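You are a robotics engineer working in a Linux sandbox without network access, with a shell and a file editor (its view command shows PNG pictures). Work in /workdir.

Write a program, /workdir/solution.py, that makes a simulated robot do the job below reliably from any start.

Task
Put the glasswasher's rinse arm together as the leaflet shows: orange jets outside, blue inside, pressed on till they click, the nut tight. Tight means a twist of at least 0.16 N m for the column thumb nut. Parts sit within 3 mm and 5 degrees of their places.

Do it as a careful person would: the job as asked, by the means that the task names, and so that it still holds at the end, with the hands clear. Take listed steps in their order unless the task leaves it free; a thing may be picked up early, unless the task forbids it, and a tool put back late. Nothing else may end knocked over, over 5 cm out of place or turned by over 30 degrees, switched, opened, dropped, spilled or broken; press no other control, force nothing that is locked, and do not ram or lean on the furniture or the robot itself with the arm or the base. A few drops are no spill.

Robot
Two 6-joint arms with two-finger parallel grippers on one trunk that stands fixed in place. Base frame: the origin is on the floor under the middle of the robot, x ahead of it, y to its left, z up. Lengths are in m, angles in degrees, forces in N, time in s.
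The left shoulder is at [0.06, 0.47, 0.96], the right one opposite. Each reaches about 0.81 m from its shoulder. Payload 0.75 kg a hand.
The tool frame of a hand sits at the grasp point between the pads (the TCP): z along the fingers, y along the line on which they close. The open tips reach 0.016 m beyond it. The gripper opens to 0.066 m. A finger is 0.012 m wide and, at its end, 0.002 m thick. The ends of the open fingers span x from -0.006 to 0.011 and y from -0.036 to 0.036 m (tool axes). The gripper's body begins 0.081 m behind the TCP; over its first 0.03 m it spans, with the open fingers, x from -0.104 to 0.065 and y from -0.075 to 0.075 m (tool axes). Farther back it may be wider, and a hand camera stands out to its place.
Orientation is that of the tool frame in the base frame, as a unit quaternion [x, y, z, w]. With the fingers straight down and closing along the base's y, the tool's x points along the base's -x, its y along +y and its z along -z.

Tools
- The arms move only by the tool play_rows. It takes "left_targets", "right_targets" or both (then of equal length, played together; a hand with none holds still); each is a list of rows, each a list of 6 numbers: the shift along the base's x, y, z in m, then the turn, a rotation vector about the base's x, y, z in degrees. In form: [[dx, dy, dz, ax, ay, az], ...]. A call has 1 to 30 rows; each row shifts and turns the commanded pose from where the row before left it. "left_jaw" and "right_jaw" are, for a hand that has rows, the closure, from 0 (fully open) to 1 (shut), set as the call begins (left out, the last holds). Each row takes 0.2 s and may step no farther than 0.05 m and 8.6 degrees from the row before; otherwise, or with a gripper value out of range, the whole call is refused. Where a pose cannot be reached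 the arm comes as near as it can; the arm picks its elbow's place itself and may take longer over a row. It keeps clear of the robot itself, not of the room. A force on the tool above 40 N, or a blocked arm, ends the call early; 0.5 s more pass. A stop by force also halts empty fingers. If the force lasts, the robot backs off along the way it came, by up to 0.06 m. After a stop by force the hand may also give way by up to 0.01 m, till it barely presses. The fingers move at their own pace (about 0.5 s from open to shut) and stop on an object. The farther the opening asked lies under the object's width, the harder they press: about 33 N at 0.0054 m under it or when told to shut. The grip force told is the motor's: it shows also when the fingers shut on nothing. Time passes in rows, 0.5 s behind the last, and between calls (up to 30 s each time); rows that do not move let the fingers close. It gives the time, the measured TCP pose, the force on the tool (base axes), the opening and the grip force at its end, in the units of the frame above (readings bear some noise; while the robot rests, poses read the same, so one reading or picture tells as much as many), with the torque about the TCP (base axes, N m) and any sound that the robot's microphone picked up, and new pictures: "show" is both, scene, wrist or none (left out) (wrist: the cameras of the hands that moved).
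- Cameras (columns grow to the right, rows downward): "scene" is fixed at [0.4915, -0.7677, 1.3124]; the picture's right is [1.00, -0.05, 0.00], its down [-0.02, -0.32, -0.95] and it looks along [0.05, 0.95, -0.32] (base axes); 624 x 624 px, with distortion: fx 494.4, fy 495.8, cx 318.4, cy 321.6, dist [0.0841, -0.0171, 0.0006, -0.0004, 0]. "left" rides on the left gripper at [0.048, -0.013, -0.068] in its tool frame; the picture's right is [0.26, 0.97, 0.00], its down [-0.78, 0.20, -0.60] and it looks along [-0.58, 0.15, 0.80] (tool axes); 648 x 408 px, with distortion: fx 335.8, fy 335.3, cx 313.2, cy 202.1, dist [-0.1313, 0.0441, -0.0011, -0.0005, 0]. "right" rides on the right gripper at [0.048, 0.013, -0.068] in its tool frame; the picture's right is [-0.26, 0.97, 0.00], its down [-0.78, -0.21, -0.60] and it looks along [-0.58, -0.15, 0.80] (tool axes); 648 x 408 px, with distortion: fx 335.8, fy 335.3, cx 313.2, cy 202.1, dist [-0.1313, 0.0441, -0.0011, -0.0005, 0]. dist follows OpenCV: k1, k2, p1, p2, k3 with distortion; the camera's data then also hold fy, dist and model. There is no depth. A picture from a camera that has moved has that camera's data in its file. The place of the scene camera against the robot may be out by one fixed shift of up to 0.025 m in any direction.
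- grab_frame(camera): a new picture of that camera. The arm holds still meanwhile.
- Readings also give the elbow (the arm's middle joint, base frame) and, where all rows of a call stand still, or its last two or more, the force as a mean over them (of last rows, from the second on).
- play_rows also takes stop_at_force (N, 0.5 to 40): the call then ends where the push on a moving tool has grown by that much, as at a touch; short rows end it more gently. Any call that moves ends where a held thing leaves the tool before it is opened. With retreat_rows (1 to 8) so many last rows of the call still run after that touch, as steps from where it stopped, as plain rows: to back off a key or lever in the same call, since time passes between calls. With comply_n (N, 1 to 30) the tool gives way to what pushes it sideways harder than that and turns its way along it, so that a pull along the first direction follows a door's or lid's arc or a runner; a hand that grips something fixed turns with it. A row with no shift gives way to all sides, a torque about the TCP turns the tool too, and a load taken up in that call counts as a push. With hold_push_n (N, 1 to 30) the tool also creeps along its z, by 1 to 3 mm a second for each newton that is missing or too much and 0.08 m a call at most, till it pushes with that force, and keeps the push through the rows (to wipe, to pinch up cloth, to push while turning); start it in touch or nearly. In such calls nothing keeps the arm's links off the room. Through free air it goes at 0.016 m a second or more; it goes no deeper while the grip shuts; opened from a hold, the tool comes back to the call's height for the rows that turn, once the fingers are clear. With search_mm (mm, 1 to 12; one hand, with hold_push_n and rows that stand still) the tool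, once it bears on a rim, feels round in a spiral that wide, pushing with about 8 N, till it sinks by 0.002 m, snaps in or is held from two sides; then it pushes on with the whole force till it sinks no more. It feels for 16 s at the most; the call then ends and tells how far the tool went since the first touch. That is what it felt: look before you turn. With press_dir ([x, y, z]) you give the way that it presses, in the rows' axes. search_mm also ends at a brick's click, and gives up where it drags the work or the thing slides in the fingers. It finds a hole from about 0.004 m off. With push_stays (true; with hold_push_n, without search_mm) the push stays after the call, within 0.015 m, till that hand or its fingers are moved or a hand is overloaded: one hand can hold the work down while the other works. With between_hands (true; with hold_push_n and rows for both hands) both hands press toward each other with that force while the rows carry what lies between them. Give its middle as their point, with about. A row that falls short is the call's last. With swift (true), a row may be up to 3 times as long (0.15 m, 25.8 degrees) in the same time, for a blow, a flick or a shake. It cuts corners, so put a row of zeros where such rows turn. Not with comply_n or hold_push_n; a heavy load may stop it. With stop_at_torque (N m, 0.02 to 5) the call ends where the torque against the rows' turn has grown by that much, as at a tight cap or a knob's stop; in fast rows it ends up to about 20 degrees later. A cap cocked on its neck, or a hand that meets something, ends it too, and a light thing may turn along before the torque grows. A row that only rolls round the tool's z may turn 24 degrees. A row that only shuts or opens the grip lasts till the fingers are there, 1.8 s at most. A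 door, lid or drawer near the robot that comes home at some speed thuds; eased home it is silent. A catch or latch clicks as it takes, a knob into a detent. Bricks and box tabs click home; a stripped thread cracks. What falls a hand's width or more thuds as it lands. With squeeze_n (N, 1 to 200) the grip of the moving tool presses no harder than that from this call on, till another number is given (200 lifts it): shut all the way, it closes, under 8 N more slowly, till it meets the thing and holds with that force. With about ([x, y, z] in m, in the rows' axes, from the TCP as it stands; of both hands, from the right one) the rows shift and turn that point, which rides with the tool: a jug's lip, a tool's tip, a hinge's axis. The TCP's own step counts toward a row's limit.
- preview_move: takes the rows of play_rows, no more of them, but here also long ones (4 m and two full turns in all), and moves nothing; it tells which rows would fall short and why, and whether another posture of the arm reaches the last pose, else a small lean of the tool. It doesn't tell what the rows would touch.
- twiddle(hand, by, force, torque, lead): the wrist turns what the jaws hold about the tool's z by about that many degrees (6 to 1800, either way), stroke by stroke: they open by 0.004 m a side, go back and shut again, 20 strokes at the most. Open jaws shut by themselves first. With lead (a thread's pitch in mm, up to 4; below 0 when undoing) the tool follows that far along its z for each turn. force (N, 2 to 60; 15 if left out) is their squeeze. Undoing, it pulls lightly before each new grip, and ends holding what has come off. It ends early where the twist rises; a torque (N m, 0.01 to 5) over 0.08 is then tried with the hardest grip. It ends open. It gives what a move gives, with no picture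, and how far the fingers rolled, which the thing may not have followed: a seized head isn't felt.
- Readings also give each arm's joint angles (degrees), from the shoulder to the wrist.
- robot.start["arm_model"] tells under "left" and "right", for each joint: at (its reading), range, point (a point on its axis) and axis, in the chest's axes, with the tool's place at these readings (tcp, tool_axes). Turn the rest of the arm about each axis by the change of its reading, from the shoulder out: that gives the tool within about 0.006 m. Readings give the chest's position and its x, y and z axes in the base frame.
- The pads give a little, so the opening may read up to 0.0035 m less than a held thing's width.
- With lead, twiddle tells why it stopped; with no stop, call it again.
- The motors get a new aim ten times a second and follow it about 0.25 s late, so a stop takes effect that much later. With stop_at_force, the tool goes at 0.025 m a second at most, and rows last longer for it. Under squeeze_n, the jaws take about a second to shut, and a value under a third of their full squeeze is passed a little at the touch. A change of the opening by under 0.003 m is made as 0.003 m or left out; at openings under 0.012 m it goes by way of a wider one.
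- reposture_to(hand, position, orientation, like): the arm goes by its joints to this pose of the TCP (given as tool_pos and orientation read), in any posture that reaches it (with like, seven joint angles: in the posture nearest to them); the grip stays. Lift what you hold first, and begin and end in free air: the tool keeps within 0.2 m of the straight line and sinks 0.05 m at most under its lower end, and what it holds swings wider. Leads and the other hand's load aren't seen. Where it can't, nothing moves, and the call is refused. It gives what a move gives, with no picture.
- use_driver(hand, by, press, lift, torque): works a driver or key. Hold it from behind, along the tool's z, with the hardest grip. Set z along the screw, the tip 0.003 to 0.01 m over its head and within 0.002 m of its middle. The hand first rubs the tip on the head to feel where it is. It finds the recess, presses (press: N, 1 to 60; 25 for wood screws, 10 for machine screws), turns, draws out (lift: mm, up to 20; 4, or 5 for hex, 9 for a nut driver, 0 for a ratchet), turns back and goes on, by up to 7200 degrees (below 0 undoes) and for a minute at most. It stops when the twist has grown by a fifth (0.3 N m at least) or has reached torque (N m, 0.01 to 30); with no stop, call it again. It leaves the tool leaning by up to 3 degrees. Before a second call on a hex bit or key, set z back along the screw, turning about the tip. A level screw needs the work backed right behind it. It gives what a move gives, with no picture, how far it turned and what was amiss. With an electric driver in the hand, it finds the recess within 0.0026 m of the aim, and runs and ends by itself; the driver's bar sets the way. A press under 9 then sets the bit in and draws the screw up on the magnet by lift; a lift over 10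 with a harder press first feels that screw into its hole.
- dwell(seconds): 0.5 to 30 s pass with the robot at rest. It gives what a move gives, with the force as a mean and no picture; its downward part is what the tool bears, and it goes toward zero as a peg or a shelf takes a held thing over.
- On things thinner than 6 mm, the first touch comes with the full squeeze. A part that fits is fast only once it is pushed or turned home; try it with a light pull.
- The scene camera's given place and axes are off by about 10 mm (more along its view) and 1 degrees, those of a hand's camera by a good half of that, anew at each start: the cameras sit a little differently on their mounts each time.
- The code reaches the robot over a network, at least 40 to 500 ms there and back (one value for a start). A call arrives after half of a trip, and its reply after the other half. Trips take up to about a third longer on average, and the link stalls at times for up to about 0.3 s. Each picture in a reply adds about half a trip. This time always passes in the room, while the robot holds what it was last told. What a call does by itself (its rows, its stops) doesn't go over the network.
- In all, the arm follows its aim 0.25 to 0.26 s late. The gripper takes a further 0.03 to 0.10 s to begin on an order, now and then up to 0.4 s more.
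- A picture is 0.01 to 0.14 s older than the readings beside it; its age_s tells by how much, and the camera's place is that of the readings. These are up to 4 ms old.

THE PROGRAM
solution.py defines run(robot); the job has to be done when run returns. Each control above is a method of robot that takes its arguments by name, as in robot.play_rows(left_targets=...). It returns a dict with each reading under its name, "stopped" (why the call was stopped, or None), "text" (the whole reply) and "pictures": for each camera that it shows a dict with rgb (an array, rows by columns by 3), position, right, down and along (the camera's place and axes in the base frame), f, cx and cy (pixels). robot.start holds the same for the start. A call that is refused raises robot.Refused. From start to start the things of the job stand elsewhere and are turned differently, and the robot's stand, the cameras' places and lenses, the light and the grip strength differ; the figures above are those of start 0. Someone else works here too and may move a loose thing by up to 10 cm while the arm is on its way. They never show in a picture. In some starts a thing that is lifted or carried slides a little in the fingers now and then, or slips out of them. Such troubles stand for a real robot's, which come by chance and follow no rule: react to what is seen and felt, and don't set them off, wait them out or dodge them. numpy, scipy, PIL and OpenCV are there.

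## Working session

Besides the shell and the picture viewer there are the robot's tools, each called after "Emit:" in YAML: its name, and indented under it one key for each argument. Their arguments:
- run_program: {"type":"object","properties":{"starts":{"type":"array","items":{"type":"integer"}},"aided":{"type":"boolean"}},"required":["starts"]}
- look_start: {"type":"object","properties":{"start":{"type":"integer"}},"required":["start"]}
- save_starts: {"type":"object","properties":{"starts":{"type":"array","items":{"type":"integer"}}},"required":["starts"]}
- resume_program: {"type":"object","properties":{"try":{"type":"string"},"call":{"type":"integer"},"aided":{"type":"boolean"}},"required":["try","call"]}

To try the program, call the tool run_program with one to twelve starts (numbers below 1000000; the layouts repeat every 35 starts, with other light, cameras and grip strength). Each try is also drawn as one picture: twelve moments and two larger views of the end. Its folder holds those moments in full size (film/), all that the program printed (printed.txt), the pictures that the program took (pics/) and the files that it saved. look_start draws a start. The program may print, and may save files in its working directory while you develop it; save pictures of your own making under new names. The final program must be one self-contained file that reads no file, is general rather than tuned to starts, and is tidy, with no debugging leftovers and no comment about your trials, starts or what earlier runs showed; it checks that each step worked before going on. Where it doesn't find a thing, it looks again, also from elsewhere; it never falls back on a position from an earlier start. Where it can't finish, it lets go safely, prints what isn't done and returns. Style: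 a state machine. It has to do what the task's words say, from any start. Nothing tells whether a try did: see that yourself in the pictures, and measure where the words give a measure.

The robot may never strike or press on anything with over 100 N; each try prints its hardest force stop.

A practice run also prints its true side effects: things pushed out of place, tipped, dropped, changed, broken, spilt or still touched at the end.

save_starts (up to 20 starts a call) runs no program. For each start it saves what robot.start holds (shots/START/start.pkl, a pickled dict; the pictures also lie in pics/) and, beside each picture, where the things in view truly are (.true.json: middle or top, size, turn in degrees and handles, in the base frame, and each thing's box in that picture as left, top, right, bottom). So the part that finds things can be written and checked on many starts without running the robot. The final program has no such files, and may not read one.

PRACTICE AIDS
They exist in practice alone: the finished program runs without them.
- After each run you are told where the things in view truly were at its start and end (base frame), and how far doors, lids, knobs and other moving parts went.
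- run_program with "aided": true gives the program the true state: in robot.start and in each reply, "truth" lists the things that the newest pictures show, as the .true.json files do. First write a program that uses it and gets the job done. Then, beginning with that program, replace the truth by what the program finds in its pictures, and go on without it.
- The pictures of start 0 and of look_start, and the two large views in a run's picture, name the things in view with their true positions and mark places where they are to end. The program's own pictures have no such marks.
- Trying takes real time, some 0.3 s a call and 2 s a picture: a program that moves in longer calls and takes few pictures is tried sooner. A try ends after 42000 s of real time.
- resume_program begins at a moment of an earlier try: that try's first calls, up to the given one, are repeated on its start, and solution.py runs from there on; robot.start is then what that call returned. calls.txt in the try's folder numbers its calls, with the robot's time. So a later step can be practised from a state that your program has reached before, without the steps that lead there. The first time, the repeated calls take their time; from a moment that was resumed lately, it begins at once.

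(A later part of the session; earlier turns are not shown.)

```bash
cd /workdir && cut -c1-200 runs/009_start3/log.txt; head -3 runs/008_start3/calls.txt; tail -2 runs/008_start3/calls.txt
```

```text
1 111.2 l [394.7 359.4 1021.9] e [-5.3 -0.6 -58.1 0.6 0.3 -0.7] F [12 -1 -0] w 41.1 33  
2 112.8 l [439.5 347.2 947.8] e [6.3 -2.1 -14.4 -0.8 -1.3 0.1] F [-11 4 18] w 41.1 32  
     fit jet [432.3 345.1 919.9] [5.4 57.0 0.0] 0.16 43 [0.4 1.9 1.8 0.0 0.0 2.8]
3 115.0 l [439.4 347.2 948.0] e [0.0 0.0 0.0 0.0 0.0 0.0] F [0 -1 0] w 41.1 33  
4 116.6 l [445.1 352.8 939.2] e [12.4 3.6 -3.1 -1.7 -2.6 -1.8] F [5 4 22] w 41.1 33  
     fit jet [427.3 351.0 919.5] [7.9 56.8 0.0] 0.32 28 [0.4 3.3 1.1 0.0 0.0 1.8]
5 118.3 l [441.7 353.0 938.7] e [13.8 -2.1 8.7 -1.2 -3.1 -0.7] F [9 4 22] w 41.1 33  
6 119.3 l [437.2 354.1 935.6] e [9.3 -0.9 5.7 -0.7 -2.4 -0.2] F [16 3 27] w 41.1 33  
7 120.8 l [428.7 355.0 929.1] e [0.8 -0.1 -0.8 0.1 0.0 0.8] F [15 2 25] w 40.1 20  
8 122.4 l [428.5 355.0 929.1] e [0.0 0.0 0.0 0.0 0.0 0.0] F [18 2 27] w 40.1 33  
     fit held [428.1 350.9 920.8] [7.8 56.8 -0.5] 0.22 36 [0.5 2.0 0.5 2.3 1.2 1.1]
     in hand [3.4 0.1 8.6] [38.8 0.7 -42.2] change [-1.0 0.1 -0.9 -0.0 -0.5 -0.0]
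9 125.9 l [412.3 355.6 1052.4] e [-15.6 0.5 -17.5 2.7 0.5 -2.1] F [2 -0 -7] w 39.8 33  
     fit held [411.6 351.8 1044.8] [10.6 56.3 2.1] 0.15 36 [0.6 2.0 0.5 2.7 1.2 1.1]
     in hand [2.7 0.1 8.1] [38.7 0.7 -42.3] change [-0.7 0.0 -0.6 0.0 0.1 0.0]
0 None
20 [-14 28 69 -26 118 -40]
40 [-10 21 80 -33 107 -52]
60 [-6 13 92 -39 95 -63]
80 [-5 5 103 -43 81 -74]
100 [-5 -4 114 -46 66 -88]
120 [-9 -12 123 -45 49 -106]
140 [-18 -18 128 -29 33 -140]
160 [-30 -19 129 13 29 161]
180 [-40 -15 125 40 42 116]
200 [-46 -8 118 45 59 92]
220 [-48 1 108 44 75 77]
240 [-47 10 97 40 89 66]
260 [-44 18 85 34 102 55]
280 [-40 25 73 28 114 43]
300 None
320 None
340 None
10 132.0 l [392.8 304.2 1054.5] e [-8.8 -2.1 -8.7 -0.7 -3.9 -2.0] F [7 0 4] w 38.8 29  
     fit held [392.6 296.7 1050.5] [-3.9 0.8 57.2] 0.0 36 [0.5 2.0 2.0 3.4 1.2 1.2]
     in hand [2.7 0.1 8.1] [38.7 0.7 -42.3] change [0.0 -0.0 0.0 -0.0 -0.0 -0.0]
11 133.9 l [391.9 254.1 1031.9] e [-9.7 -32.1 18.7 -4.9 -1.7 -2.4] F [-10 -7 26] w 37.1 30  
     fit held [391.6 246.5 1028.2] [-1.6 5.6 57.0] 0.11 36 [0.5 0.6 1.9 3.0 1.1 1.1]
     in hand [2.5 0.0 8.1] [38.1 0.7 -42.8] change [-0.3 -0.1 -0.0 0.0 0.8 0.0]
     fit arm [416.9 175.8 959.9] [0.0 0.0 57.3] 0.19 179 [0.2 0.4 0.8 0.0 0.0 0.3]
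     TRUTH rinse arm [0.391, 0.261, 1.046] 53.0 63 [0.909, 1.182]
     TRUTH rinse jet [0.432, 0.346, 0.92] 176.0 90 [0.91, 0.93]
12 135.9 l [404.3 288.3 1028.5] e [0.8 -20.9 22.2 -3.6 -4.7 -2.9] F [-6 -8 28] w 36.4 27  
13 137.0 l [413.5 312.5 1018.4] e [10.0 3.2 12.2 -0.9 -2.9 1.2] F [-1 0 -2] w 34.7 28 stopped in row 2 (left hand): the force on the tool passed its limit at 42 N (the readings are from after the stop
14 138.0 l [410.8 309.3 1018.3] e [7.2 0.0 12.0 -1.3 -2.9 0.3] F [5 0 6] w 34.3 26  
15 139.1 l [409.4 307.1 1018.0] e [5.8 -2.1 11.7 -1.3 -3.2 -0.5] F [9 -2 11] w 34.7 27  
16 140.1 l [409.0 307.0 1017.9] e [5.4 -2.2 11.7 -1.3 -3.2 -0.7] F [13 -3 22] w 34.7 27  
CK hover call 16 clock 140.1
17 142.9 l [408.6 321.2 1040.5] e [5.0 12.0 43.3 0.4 3.4 2.5] F [1 -0 3] w 32.6 27  
     fit held [408.4 314.5 1036.1] [3.6 -0.7 57.2] 0.22 36 [0.3 1.2 2.0 3.2 1.0 1.2]
     in hand [2.1 0.1 7.8] [38.4 0.6 -42.5] change [-0.4 0.1 -0.3 -0.1 -0.4 -0.1]
     TRUTH rinse column [0.416, 0.164, 0.96] -90.0 0 [0.912, 1.009]
     TRUTH rinse arm [0.408, 0.332, 1.081] 62.0 87 [0.934, 1.228]
F 3
18 144.2 l [407.0 322.8 1035.1] e [3.4 13.5 42.8 1.0 4.2 2.7] F [1 0 5] w 32.6 28  
     fit held [407.0 315.6 1030.5] [4.3 -1.1 57.1] 0.22 36 [0.3 1.2 2.0 3.2 1.0 1.2]
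     in hand [2.5 -0.0 8.1] [38.3 0.6 -42.6] change [-0.0 -0.1 0.0 -0.1 -0.3 -0.1]
     TRUTH rinse column [0.416, 0.164, 0.96] -90.0 0 [0.912, 1.009]
     TRUTH rinse arm [0.407, 0.333, 1.076] 77.0 86 [0.929, 1.222]
     TRUTH rinse jet [0.42, 0.254, 0.92] -15.0 90 [0.91, 0.93]
     TEXT ['stops so far: 2, the hardest at 42 N']
20 147.5 l [406.4 322.7 1035.0] e [0.0 0.0 0.0 0.0 0.0 0.0] F [2 0 1] w 30.9 8  
21 149.5 l [394.8 326.2 1117.8] e [-11.5 3.4 42.8 1.0 0.9 -1.8] F [1 -1 -7] w 30.9 8  
     TRUTH rinse column [0.416, 0.164, 0.96] -90.0 0 [0.912, 1.009]
     TRUTH rinse arm [0.396, 0.333, 1.16] 102.0 80 [1.012, 1.307]
CK jet1 call 21 clock 149.5
1 3.3 s play_rows
2 5.6 s play_rows
3 7.9 s play_rows
66 119.1 s play_rows
67 121.8 s play_rows
```

```bash
cd /workdir; ls; ls src dev ck runs; wc -l src/* dev/*.py
```

```text
ck
dev
pics
runs
shots
solution.py
src
start0
ck:
3_121.8.pkl
3_140.1.pkl
3_149.5.pkl
3_23.1.pkl
3_47.7.pkl
3_86.5.pkl
5_26.2.pkl

dev:
__pycache__
an1.py
an2.py
an3.py
an4.py
an5.py
an6.py
an7.py
an8.py
ba0.py
ba1.py
ba2.py
build.py
cam.py
crop.py
design.py
dims.py
exp.py
fing.py
fing2.py
kin.py
leaf0.png
lib.py
m.png
m1.png
mont.py
ov.py
plot.py
poses0.pkl
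poses17.pkl
poses5.pkl
rec.py
t1.py
t2.py
t3.py
tab.py
tab.txt
tcal.py
tracks0.pkl
tracks17.pkl
tracks5.pkl

runs:
002_start1
004_start0
005_start0
005_start17
005_start5
006_start3
006_start5
007_start3
008_start3
009_start3

src:
00_head.py
10_geometry.py
20_camera.py
30_hand.py
40_calibration.py
50_shapes.py
    15 src/00_head.py
   152 src/10_geometry.py
   101 src/20_camera.py
   173 src/30_hand.py
   186 src/40_calibration.py
   199 src/50_shapes.py
    22 dev/an1.py
    14 dev/an2.py
    10 dev/an3.py
    24 dev/an4.py
    24 dev/an5.py
    14 dev/an6.py
     9 dev/an7.py
    15 dev/an8.py
    53 dev/ba0.py
    41 dev/ba1.py
    32 dev/ba2.py
     4 dev/build.py
    17 dev/cam.py
     8 dev/crop.py
    55 dev/design.py
    48 dev/dims.py
   100 dev/exp.py
    34 dev/fing.py
    37 dev/fing2.py
    35 dev/kin.py
   824 dev/lib.py
    17 dev/mont.py
    20 dev/ov.py
    14 dev/plot.py
    23 dev/rec.py
    15 dev/t1.py
     9 dev/t2.py
    18 dev/t3.py
    11 dev/tab.py
    18 dev/tcal.py
  2391 total
```

```bash
cd /workdir; cat src/00_head.py src/10_geometry.py src/20_camera.py src/30_hand.py
```

```text
"""Puts the glasswasher's rinse arm together as the leaflet shows."""
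import functools
import itertools
import math

import cv2
import numpy as np
from scipy.optimize import least_squares
from scipy.spatial.transform import Rotation

cv2.setNumThreads(1)
MM = 0.001
DEG = math.pi / 180


# ------------------------------------------------------------------ geometry

UP = np.array([0.0, 0.0, 1.0])
FINGERS_DOWN = np.diag([-1.0, 1.0, -1.0])


def rot_x(a):
    c, s = math.cos(a), math.sin(a)
    return np.array([[1, 0, 0], [0, c, -s], [0, s, c]])


def rot_y(a):
    c, s = math.cos(a), math.sin(a)
    return np.array([[c, 0, s], [0, 1, 0], [-s, 0, c]])


def rot_z(a):
    c, s = math.cos(a), math.sin(a)
    return np.array([[c, -s, 0], [s, c, 0], [0, 0, 1]])


def rot_of(vector):
    return cv2.Rodrigues(np.asarray(vector, float).reshape(3, 1))[0]


def vector_of(rotation):
    return Rotation.from_matrix(rotation).as_rotvec()


def unit(v):
    return v / (np.linalg.norm(v, axis=-1, keepdims=True) + 1e-12)


def angle_between(a, b):
    return math.acos(np.clip(unit(np.asarray(a, float)) @ unit(np.asarray(b, float)), -1, 1))


def wrap(a):
    return (a + math.pi) % (2 * math.pi) - math.pi


def heading(v):
    return math.atan2(v[1], v[0])


def level(angle):
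    return np.array([math.cos(angle), math.sin(angle), 0.0])


def turn_onto(a, b):
    """The smallest rotation that takes direction a to direction b."""
    axis = np.cross(a, b)
    if np.linalg.norm(axis) < 1e-9:
        axis = np.cross(a, [1, 0, 0] if abs(unit(a)[0]) < 0.9 else [0, 1, 0])
    return rot_of(unit(axis) * angle_between(a, b))


def frame(rotation=None, position=(0, 0, 0)):
    pose = np.eye(4)
    if rotation is not None:
        pose[:3, :3] = rotation
    pose[:3, 3] = position
    return pose


def inverse(pose):
    return frame(pose[:3, :3].T, -pose[:3, :3].T @ pose[:3, 3])


def carry(pose, points):
    return np.asarray(points) @ pose[:3, :3].T + pose[:3, 3]


def shifted(pose, shift):
    return frame(pose[:3, :3], pose[:3, 3] + shift)


def nudged(pose, step):
    """The pose after a shift (step[:3]) and a turn (step[3:]) about its own origin, both in outer axes."""
    return frame(rot_of(step[3:6]) @ pose[:3, :3], pose[:3, 3] + step[:3])


def step_between(a, b):
    return np.r_[b[:3, 3] - a[:3, 3], vector_of(b[:3, :3] @ a[:3, :3].T)]


def attitude(yaw, pitch=0.0, roll=0.0):
    """Fingers down with the camera looking along yaw, then raised that way by pitch and sideways by roll."""
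    return rot_z(yaw) @ rot_y(-pitch) @ rot_x(roll) @ FINGERS_DOWN


def slopes_of(function, x, steps):
    """A function's value and its Jacobian, by forward differences."""
    value = function(x)
    return value, np.stack([(function(x + d) - value) / d.sum() for d in np.diag(steps)], -1)


def newton_step(residuals, x, steps):
    value, slopes = slopes_of(residuals, x, steps)
    return x - steps * np.linalg.lstsq(slopes * steps, value, rcond=None)[0]


# ------------------------------------------------------------------ the arms' kinematics

SHOULDERS = {'left': np.array([0.06, 0.47, 0.96]), 'right': np.array([0.06, -0.47, 0.96])}
UPPER_ARM = np.array([0.05955, 0.0, 0.3])
FOREARM = 0.3
WRIST_TO_TCP = 0.1998
JOINT_MIN = np.radians([-170, -100, 26, -150, 12, -168])
JOINT_MAX = np.radians([170, 68, 170, 150, 123, 168])


def chain(side, q):
    """The tool's pose, and a point on and the direction of each joint's axis."""
    waist = rot_z(q[0])
    upper = waist @ rot_y(q[1])
    fore = upper @ rot_y(q[2])
    rolled = fore @ rot_z(q[3])
    hand = rolled @ rot_y(q[4])
    shoulder = SHOULDERS[side]
    elbow = shoulder + upper @ UPPER_ARM
    wrist = elbow + FOREARM * fore[:, 2]
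    tool = frame(hand @ rot_z(q[5]), wrist + WRIST_TO_TCP * hand[:, 2])
    points = np.array([shoulder, shoulder, elbow, elbow, wrist, wrist])
    axes = np.array([UP, upper[:, 1], fore[:, 1], fore[:, 2], hand[:, 1], hand[:, 2]])
    return tool, points, axes


def forward(side, q):
    return chain(side, q)[0]


def jacobian(side, q, point=(0, 0, 0)):
    tool, points, axes = chain(side, q)
    return np.vstack([np.cross(axes, carry(tool, point) - points).T, axes.T])


def solve_joints(side, pose):
    """Elbow-up joint angles for a tool pose; None where the wrist is out of reach."""
    x, y, z = pose[:3, 3] - WRIST_TO_TCP * pose[:3, 2] - SHOULDERS[side]
    upper, kink = math.hypot(UPPER_ARM[0], UPPER_ARM[2]), math.atan2(UPPER_ARM[0], UPPER_ARM[2])
    cosine = (x * x + y * y + z * z - upper ** 2 - FOREARM ** 2) / (2 * upper * FOREARM)
    if abs(cosine) > 1:
        return None
    bend = math.acos(cosine)
    waist = math.atan2(y, x)
    lean = math.atan2(math.hypot(x, y), z) - math.atan2(FOREARM * math.sin(bend), upper + FOREARM * cosine)
    w = (rot_z(waist) @ rot_y(lean + bend)).T @ pose[:3, :3]
    return np.array([waist, lean - kink, bend + kink, math.atan2(w[1, 2], w[0, 2]),
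                     math.acos(max(-1.0, min(1.0, w[2, 2]))), math.atan2(w[2, 1], -w[2, 0])])


# ------------------------------------------------------------------ pictures

class View:
    """A hand camera's picture, with the joint readings and the opening at which it was taken."""

    def __init__(self, hand, picture):
        self.hand = hand
        self.q = hand.q.copy()
        self.opening = hand.opening
        self.rgb = np.ascontiguousarray(picture['rgb'][:, :, :3])
        self.size = np.array(self.rgb.shape[1::-1])
        self.focal = np.array([picture['f'], picture.get('fy', picture['f'])], float)
        self.centre = np.array([picture['cx'], picture['cy']], float)
        self.lens = np.array(picture.get('dist', np.zeros(5)), float)
        self.locate()

    def locate(self):
        self.tool = self.hand.pose_at(self.q)
        self.camera = self.tool @ self.hand.mount

    @property
    def eye(self):
        return self.camera[:3, 3]

    def hidden(self):
        return finger_mask(self, 3)

    def tones(self):
        return cv2.GaussianBlur(self.rgb, (0, 0), 0.6).astype(np.float32)

    def grain(self):
        """The edges' directions as vectors of twice their angle, blurred, with weak and strong edges nearly alike."""
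        gx, gy = (cv2.Sobel(self.tones, cv2.CV_32F, *order, scale=1 / 8) for order in ((1, 0), (0, 1)))
        doubled = np.dstack([(gx * gx - gy * gy).sum(2), 2 * (gx * gy).sum(2)])
        power = np.linalg.norm(doubled, axis=2, keepdims=True)
        return cv2.GaussianBlur(doubled / (power + 150) * (self.hidden == 0)[..., None], (0, 0), 1.5)

    def pixels(self, local):
        """Pixels of points in camera axes; far outside the picture for points that the lens can't see."""
        depth = np.maximum(local[..., 2], 1e-4)
        x, y = local[..., 0] / depth, local[..., 1] / depth
        r2 = x * x + y * y
        shrink = np.sqrt(np.minimum(1, 2.6 / (r2 + 1e-12)))
        x, y, r2 = x * shrink, y * shrink, np.minimum(r2, 2.6)
        k1, k2, p1, p2, k3 = self.lens
        radial = 1 + r2 * (k1 + r2 * (k2 + r2 * k3))
        bent = np.stack([x * radial + 2 * p1 * x * y + p2 * (r2 + 2 * x * x),
                         y * radial + p1 * (r2 + 2 * y * y) + 2 * p2 * x * y], -1)
        return bent * self.focal + self.centre

    def project(self, points):
        return self.pixels((np.asarray(points) - self.eye) @ self.camera[:3, :3])

    def local_rays(self, uv):
        matrix = np.array([[self.focal[0], 0, self.centre[0]], [0, self.focal[1], self.centre[1]], [0, 0, 1]])
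        flat = cv2.undistortPointsIter(np.asarray(uv, float).reshape(-1, 1, 2), matrix, self.lens,
                                       None, None, (cv2.TERM_CRITERIA_COUNT, 12, 0)).reshape(-1, 2)
        return np.c_[flat, np.ones(len(flat))]

    def on_plane(self, uv, height):
        rays = self.local_rays(uv) @ self.camera[:3, :3].T
        return self.eye + rays * ((height - self.eye[2]) / np.minimum(rays[:, 2], -1e-3))[:, None]

    def inside(self, uv, margin=2):
        return np.all((uv >= margin) & (uv <= self.size - 1 - margin), -1)


def sample(image, uv):
    """Bilinear samples of an image at an array of pixels."""
    flat = np.asarray(uv, np.float32).reshape(-1, 2)
    count = len(flat)
    grid = np.zeros((count // 1000 + 1, 1000, 2), np.float32)
    grid.reshape(-1, 2)[:count] = flat
    values = cv2.remap(image, grid, None, cv2.INTER_LINEAR, borderMode=cv2.BORDER_REPLICATE)
    return values.reshape((-1,) + image.shape[2:])[:count].reshape(uv.shape[:-1] + image.shape[2:])


def edge_strengths(image, uv, normals, reach):
    """How sharply the colour changes along each normal, at whole pixels from -reach to reach."""
    across = np.arange(-reach - 0.5, reach + 1)[None, :, None] * normals[:, None, :]
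    along = (normals[:, ::-1] * [-1, 1])[:, None, :]
    colours = sum(sample(image, uv[:, None, :] + across + k * along) for k in (-1.2, 0, 1.2)) / 3
    return np.linalg.norm(np.diff(colours, axis=1), axis=2)


def nearest_edges(strengths, spread):
    """Per row the offset of the strongest edge near the middle, and its strength."""
    reach = strengths.shape[1] // 2
    inner = strengths[:, 1:-1]
    peaks = (inner >= strengths[:, :-2]) & (inner >= strengths[:, 2:])
    offsets = np.arange(1 - reach, reach)
    best = (np.sqrt(inner) * peaks * np.exp(-0.5 * (offsets / spread) ** 2)).argmax(1)
    rows = np.arange(len(best))
    a, b, c = (strengths[rows, best + k] for k in range(3))
    fraction = np.clip(0.5 * (c - a) / np.maximum(2 * b - a - c, 1e-6), -0.5, 0.5)
    return offsets[best] + fraction, b * peaks[rows, best]


# ------------------------------------------------------------------ one arm with its hand and camera

FULL_OPENING = 0.066
# Each joint rests somewhere in a band round its command: friction sets the width, weight the middle.
LAG_HALF_BAND = np.radians([0.12, 0.55, 0.42, 0.2, 0.21, 0.18])
LAG_MIDDLE = np.radians([0.0, -0.7, -0.35, 0.0, -0.1, 0.0])
LAG_PER_TORQUE = np.radians([0.25, 0.3, 0.34, 1.6, 0.65, 2.2])
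SAG_AT_REST = np.radians([0.0, -0.6, -0.33, 0.0, -0.1, 0.0])
ROW_TURN = 8.2 * DEG


def nominal_mount(side):
    s = 1 if side == 'left' else -1
    axes = np.array([[0.2565 * s, 0.9665, 0], [-0.776, 0.2058 * s, -0.5965], [-0.5765, 0.153 * s, 0.8026]]).T
    return frame(Rotation.from_matrix(axes).as_matrix(), [0.0475, -0.013 * s, -0.0675])


class Hand:
    """Takes true poses in the base frame and turns them into rows for the robot."""

    def __init__(self, rig, side, start):
        self.rig, self.side = rig, side
        self.set_errors(np.zeros(15))
        self.read(start)
        self.middle = LAG_MIDDLE.copy()
        self.sense = np.zeros(6)
        self.holding = None
        self.recover_command()

    def set_errors(self, errors):
        """Six joint offsets, the shift of the arm's foot, and the shift and turn of the camera on its mount."""
        self.errors = np.array(errors)
        self.mount = nominal_mount(self.side) @ frame(rot_of(errors[12:15]), errors[9:12])

    def read(self, reply):
        q = np.radians(reply[self.side + '_joint angles'])[[0, 1, 3, 4, 5, 6]]
        if self.side == 'left':
            q = q * [-1, 1, 1, -1, 1, -1]
        told = frame(Rotation.from_quat(reply[self.side + '_orientation']).as_matrix(), reply[self.side + '_tool_pos'])
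        weights = np.array([1 / (0.08 * MM)] * 3 + [1 / (0.05 * DEG)] * 3)
        system = np.vstack([jacobian(self.side, q) * weights[:, None], np.eye(6) / (0.035 * DEG)])
        misfit = np.r_[step_between(forward(self.side, q), told) * weights, np.zeros(6)]
        self.q = q + np.linalg.lstsq(system, misfit, rcond=None)[0]
        self.opening = float(reply[self.side + '_gripper_width'])
        self.grip_force = float(reply[self.side + '_gripper_force'])
        self.force = np.array(reply[self.side + '_force'], float)
        _, points, axes = chain(self.side, self.q)
        self.torques = np.cross(axes, points[4] - points) @ self.force + axes @ reply[self.side + '_moment']

    def recover_command(self):
        """Works out from the motors' torques where the robot holds its command, as after a stop."""
        self.command = self.q + SAG_AT_REST - LAG_PER_TORQUE * self.torques

    def pose_at(self, q):
        return shifted(forward(self.side, q + self.errors[:6]), self.errors[6:9])

    @property
    def pose(self):
        return self.pose_at(self.q)

    def joints_for(self, pose):
        """Joint readings at which the tool truly has this pose; None if it is out of reach."""
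        q = solve_joints(self.side, shifted(pose, -self.errors[6:9]))
        if q is None:
            return None
        q = q - self.errors[:6]
        return q if np.all((q >= JOINT_MIN) & (q <= JOINT_MAX)) else None

    def commands_along(self, path):
        """Commands that make the joints follow a path, allowing for the friction band of each."""
        commands, last = [], self.q
        lag = self.command - self.q
        for q in path:
            moving = np.abs(q - last) > 0.05 * DEG
            self.sense = np.where(moving, np.sign(q - last), self.sense)
            lag = np.where(moving, self.middle + self.sense * LAG_HALF_BAND, lag)
            last = np.where(moving, q, last)
            commands.append(last + lag)
        return commands

    def rows_for(self, commands):
        """Rows through the commands, split where a step is too long, with the command that each row ends on."""
        rows, ends, last = [], [], self.command
        for command in commands:
            for pieces in itertools.count(1):
                qs = np.linspace(last, command, pieces + 1)
                poses = [forward(self.side, q) for q in qs]
                steps = np.array([step_between(a, b) for a, b in zip(poses, poses[1:])])
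                if np.linalg.norm(steps[:, :3], axis=1).max() < 0.048 and \
                        np.linalg.norm(steps[:, 3:], axis=1).max() < 8.5 * DEG:
                    break
            rows += [[*map(float, s[:3]), *map(float, np.degrees(s[3:]))] for s in steps]
            ends += list(qs[1:])
            last = command
        return rows, ends

    def learn_lag(self, before):
        """Follows the middle of each friction band, from the joints that have just moved in free air."""
        moved = (self.q - before) * self.sense > 0.2 * DEG
        seen = self.command - self.q - self.sense * LAG_HALF_BAND
        self.middle = np.where(moved, self.middle + 0.5 * (seen - self.middle), self.middle)

    def path_by_joints(self, goal, start=None, speed=0.2):
        start = self.q if start is None else start
        marks = [self.pose_at(q) for q in np.linspace(start, goal, 7)]
        steps = np.array([step_between(a, b) for a, b in zip(marks, marks[1:])])
        rows = 6 * max(np.linalg.norm(steps[:, :3], axis=1).max() / (0.2 * speed),
                       np.linalg.norm(steps[:, 3:], axis=1).max() / (0.95 * ROW_TURN))
        return list(np.linspace(start, goal, max(1, math.ceil(rows)) + 1)[1:])

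    def path_straight(self, goal, start=None, speed=0.1):
        """Joint readings along a straight move of the tool; None if any of it is out of reach."""
        start = self.pose if start is None else start
        step = step_between(start, goal)
        rows = max(1, math.ceil(max(np.linalg.norm(step[:3]) / (0.2 * speed), np.linalg.norm(step[3:]) / ROW_TURN)))
        path = [self.joints_for(nudged(start, step * (k + 1) / rows)) for k in range(rows)]
        return None if any(q is None for q in path) else path


class Rig:
    """The robot's two arms: sends their calls and keeps their readings."""

    def __init__(self, robot):
        self.robot = robot
        self.reply = robot.start
        self.hands = {side: Hand(self, side, robot.start) for side in SHOULDERS}

    def call(self, control, **arguments):
        self.reply = getattr(self.robot, control)(**arguments)
        for hand in self.hands.values():
            if hand.side + '_tool_pos' in self.reply:
                hand.read(self.reply)
        return self.reply

    def view(self, hand):
        return View(hand, self.reply['pictures'][hand.side])

    def fell_short(self):
        return bool(self.reply.get('stopped')) or 'out of reach' in self.reply['text']

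    def play(self, commands, openings=None, rest=0, look=False, **options):
        """Plays each hand's commands (a dict by hand) together; False if the robot ended the move early."""
        plans = {hand: hand.rows_for(path) for hand, path in commands.items()}
        length = max(len(rows) for rows, _ in plans.values()) + rest
        for first in range(0, length, 30):
            count = min(30, length - first)
            arguments = dict(options)
            for hand, (rows, ends) in plans.items():
                arguments[hand.side + '_targets'] = (rows[first:first + count] + [[0.0] * 6] * count)[:count]
                if openings and hand in openings:
                    arguments[hand.side + '_jaw'] = float(np.clip(1 - openings[hand] / FULL_OPENING, 0, 1))
            if look and first + count == length:
                arguments['show'] = 'wrist'
            self.call('play_rows', **arguments)
            if self.fell_short():
                for hand in plans:
                    hand.recover_command()
                return False
            for hand, (_, ends) in plans.items():
                if ends:
                    hand.command = ends[min(first + count, len(ends)) - 1]
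        return True

    def follow(self, paths, free=True, **options):
        """Moves each hand's joints along its path (a dict by hand)."""
        before = {hand: (path[-2] if len(path) > 1 else hand.q) for hand, path in paths.items() if path}
        done = self.play({hand: hand.commands_along(path) for hand, path in paths.items()}, **options)
        if done and free:
            for hand, q in before.items():
                hand.learn_lag(q)
        return done
```

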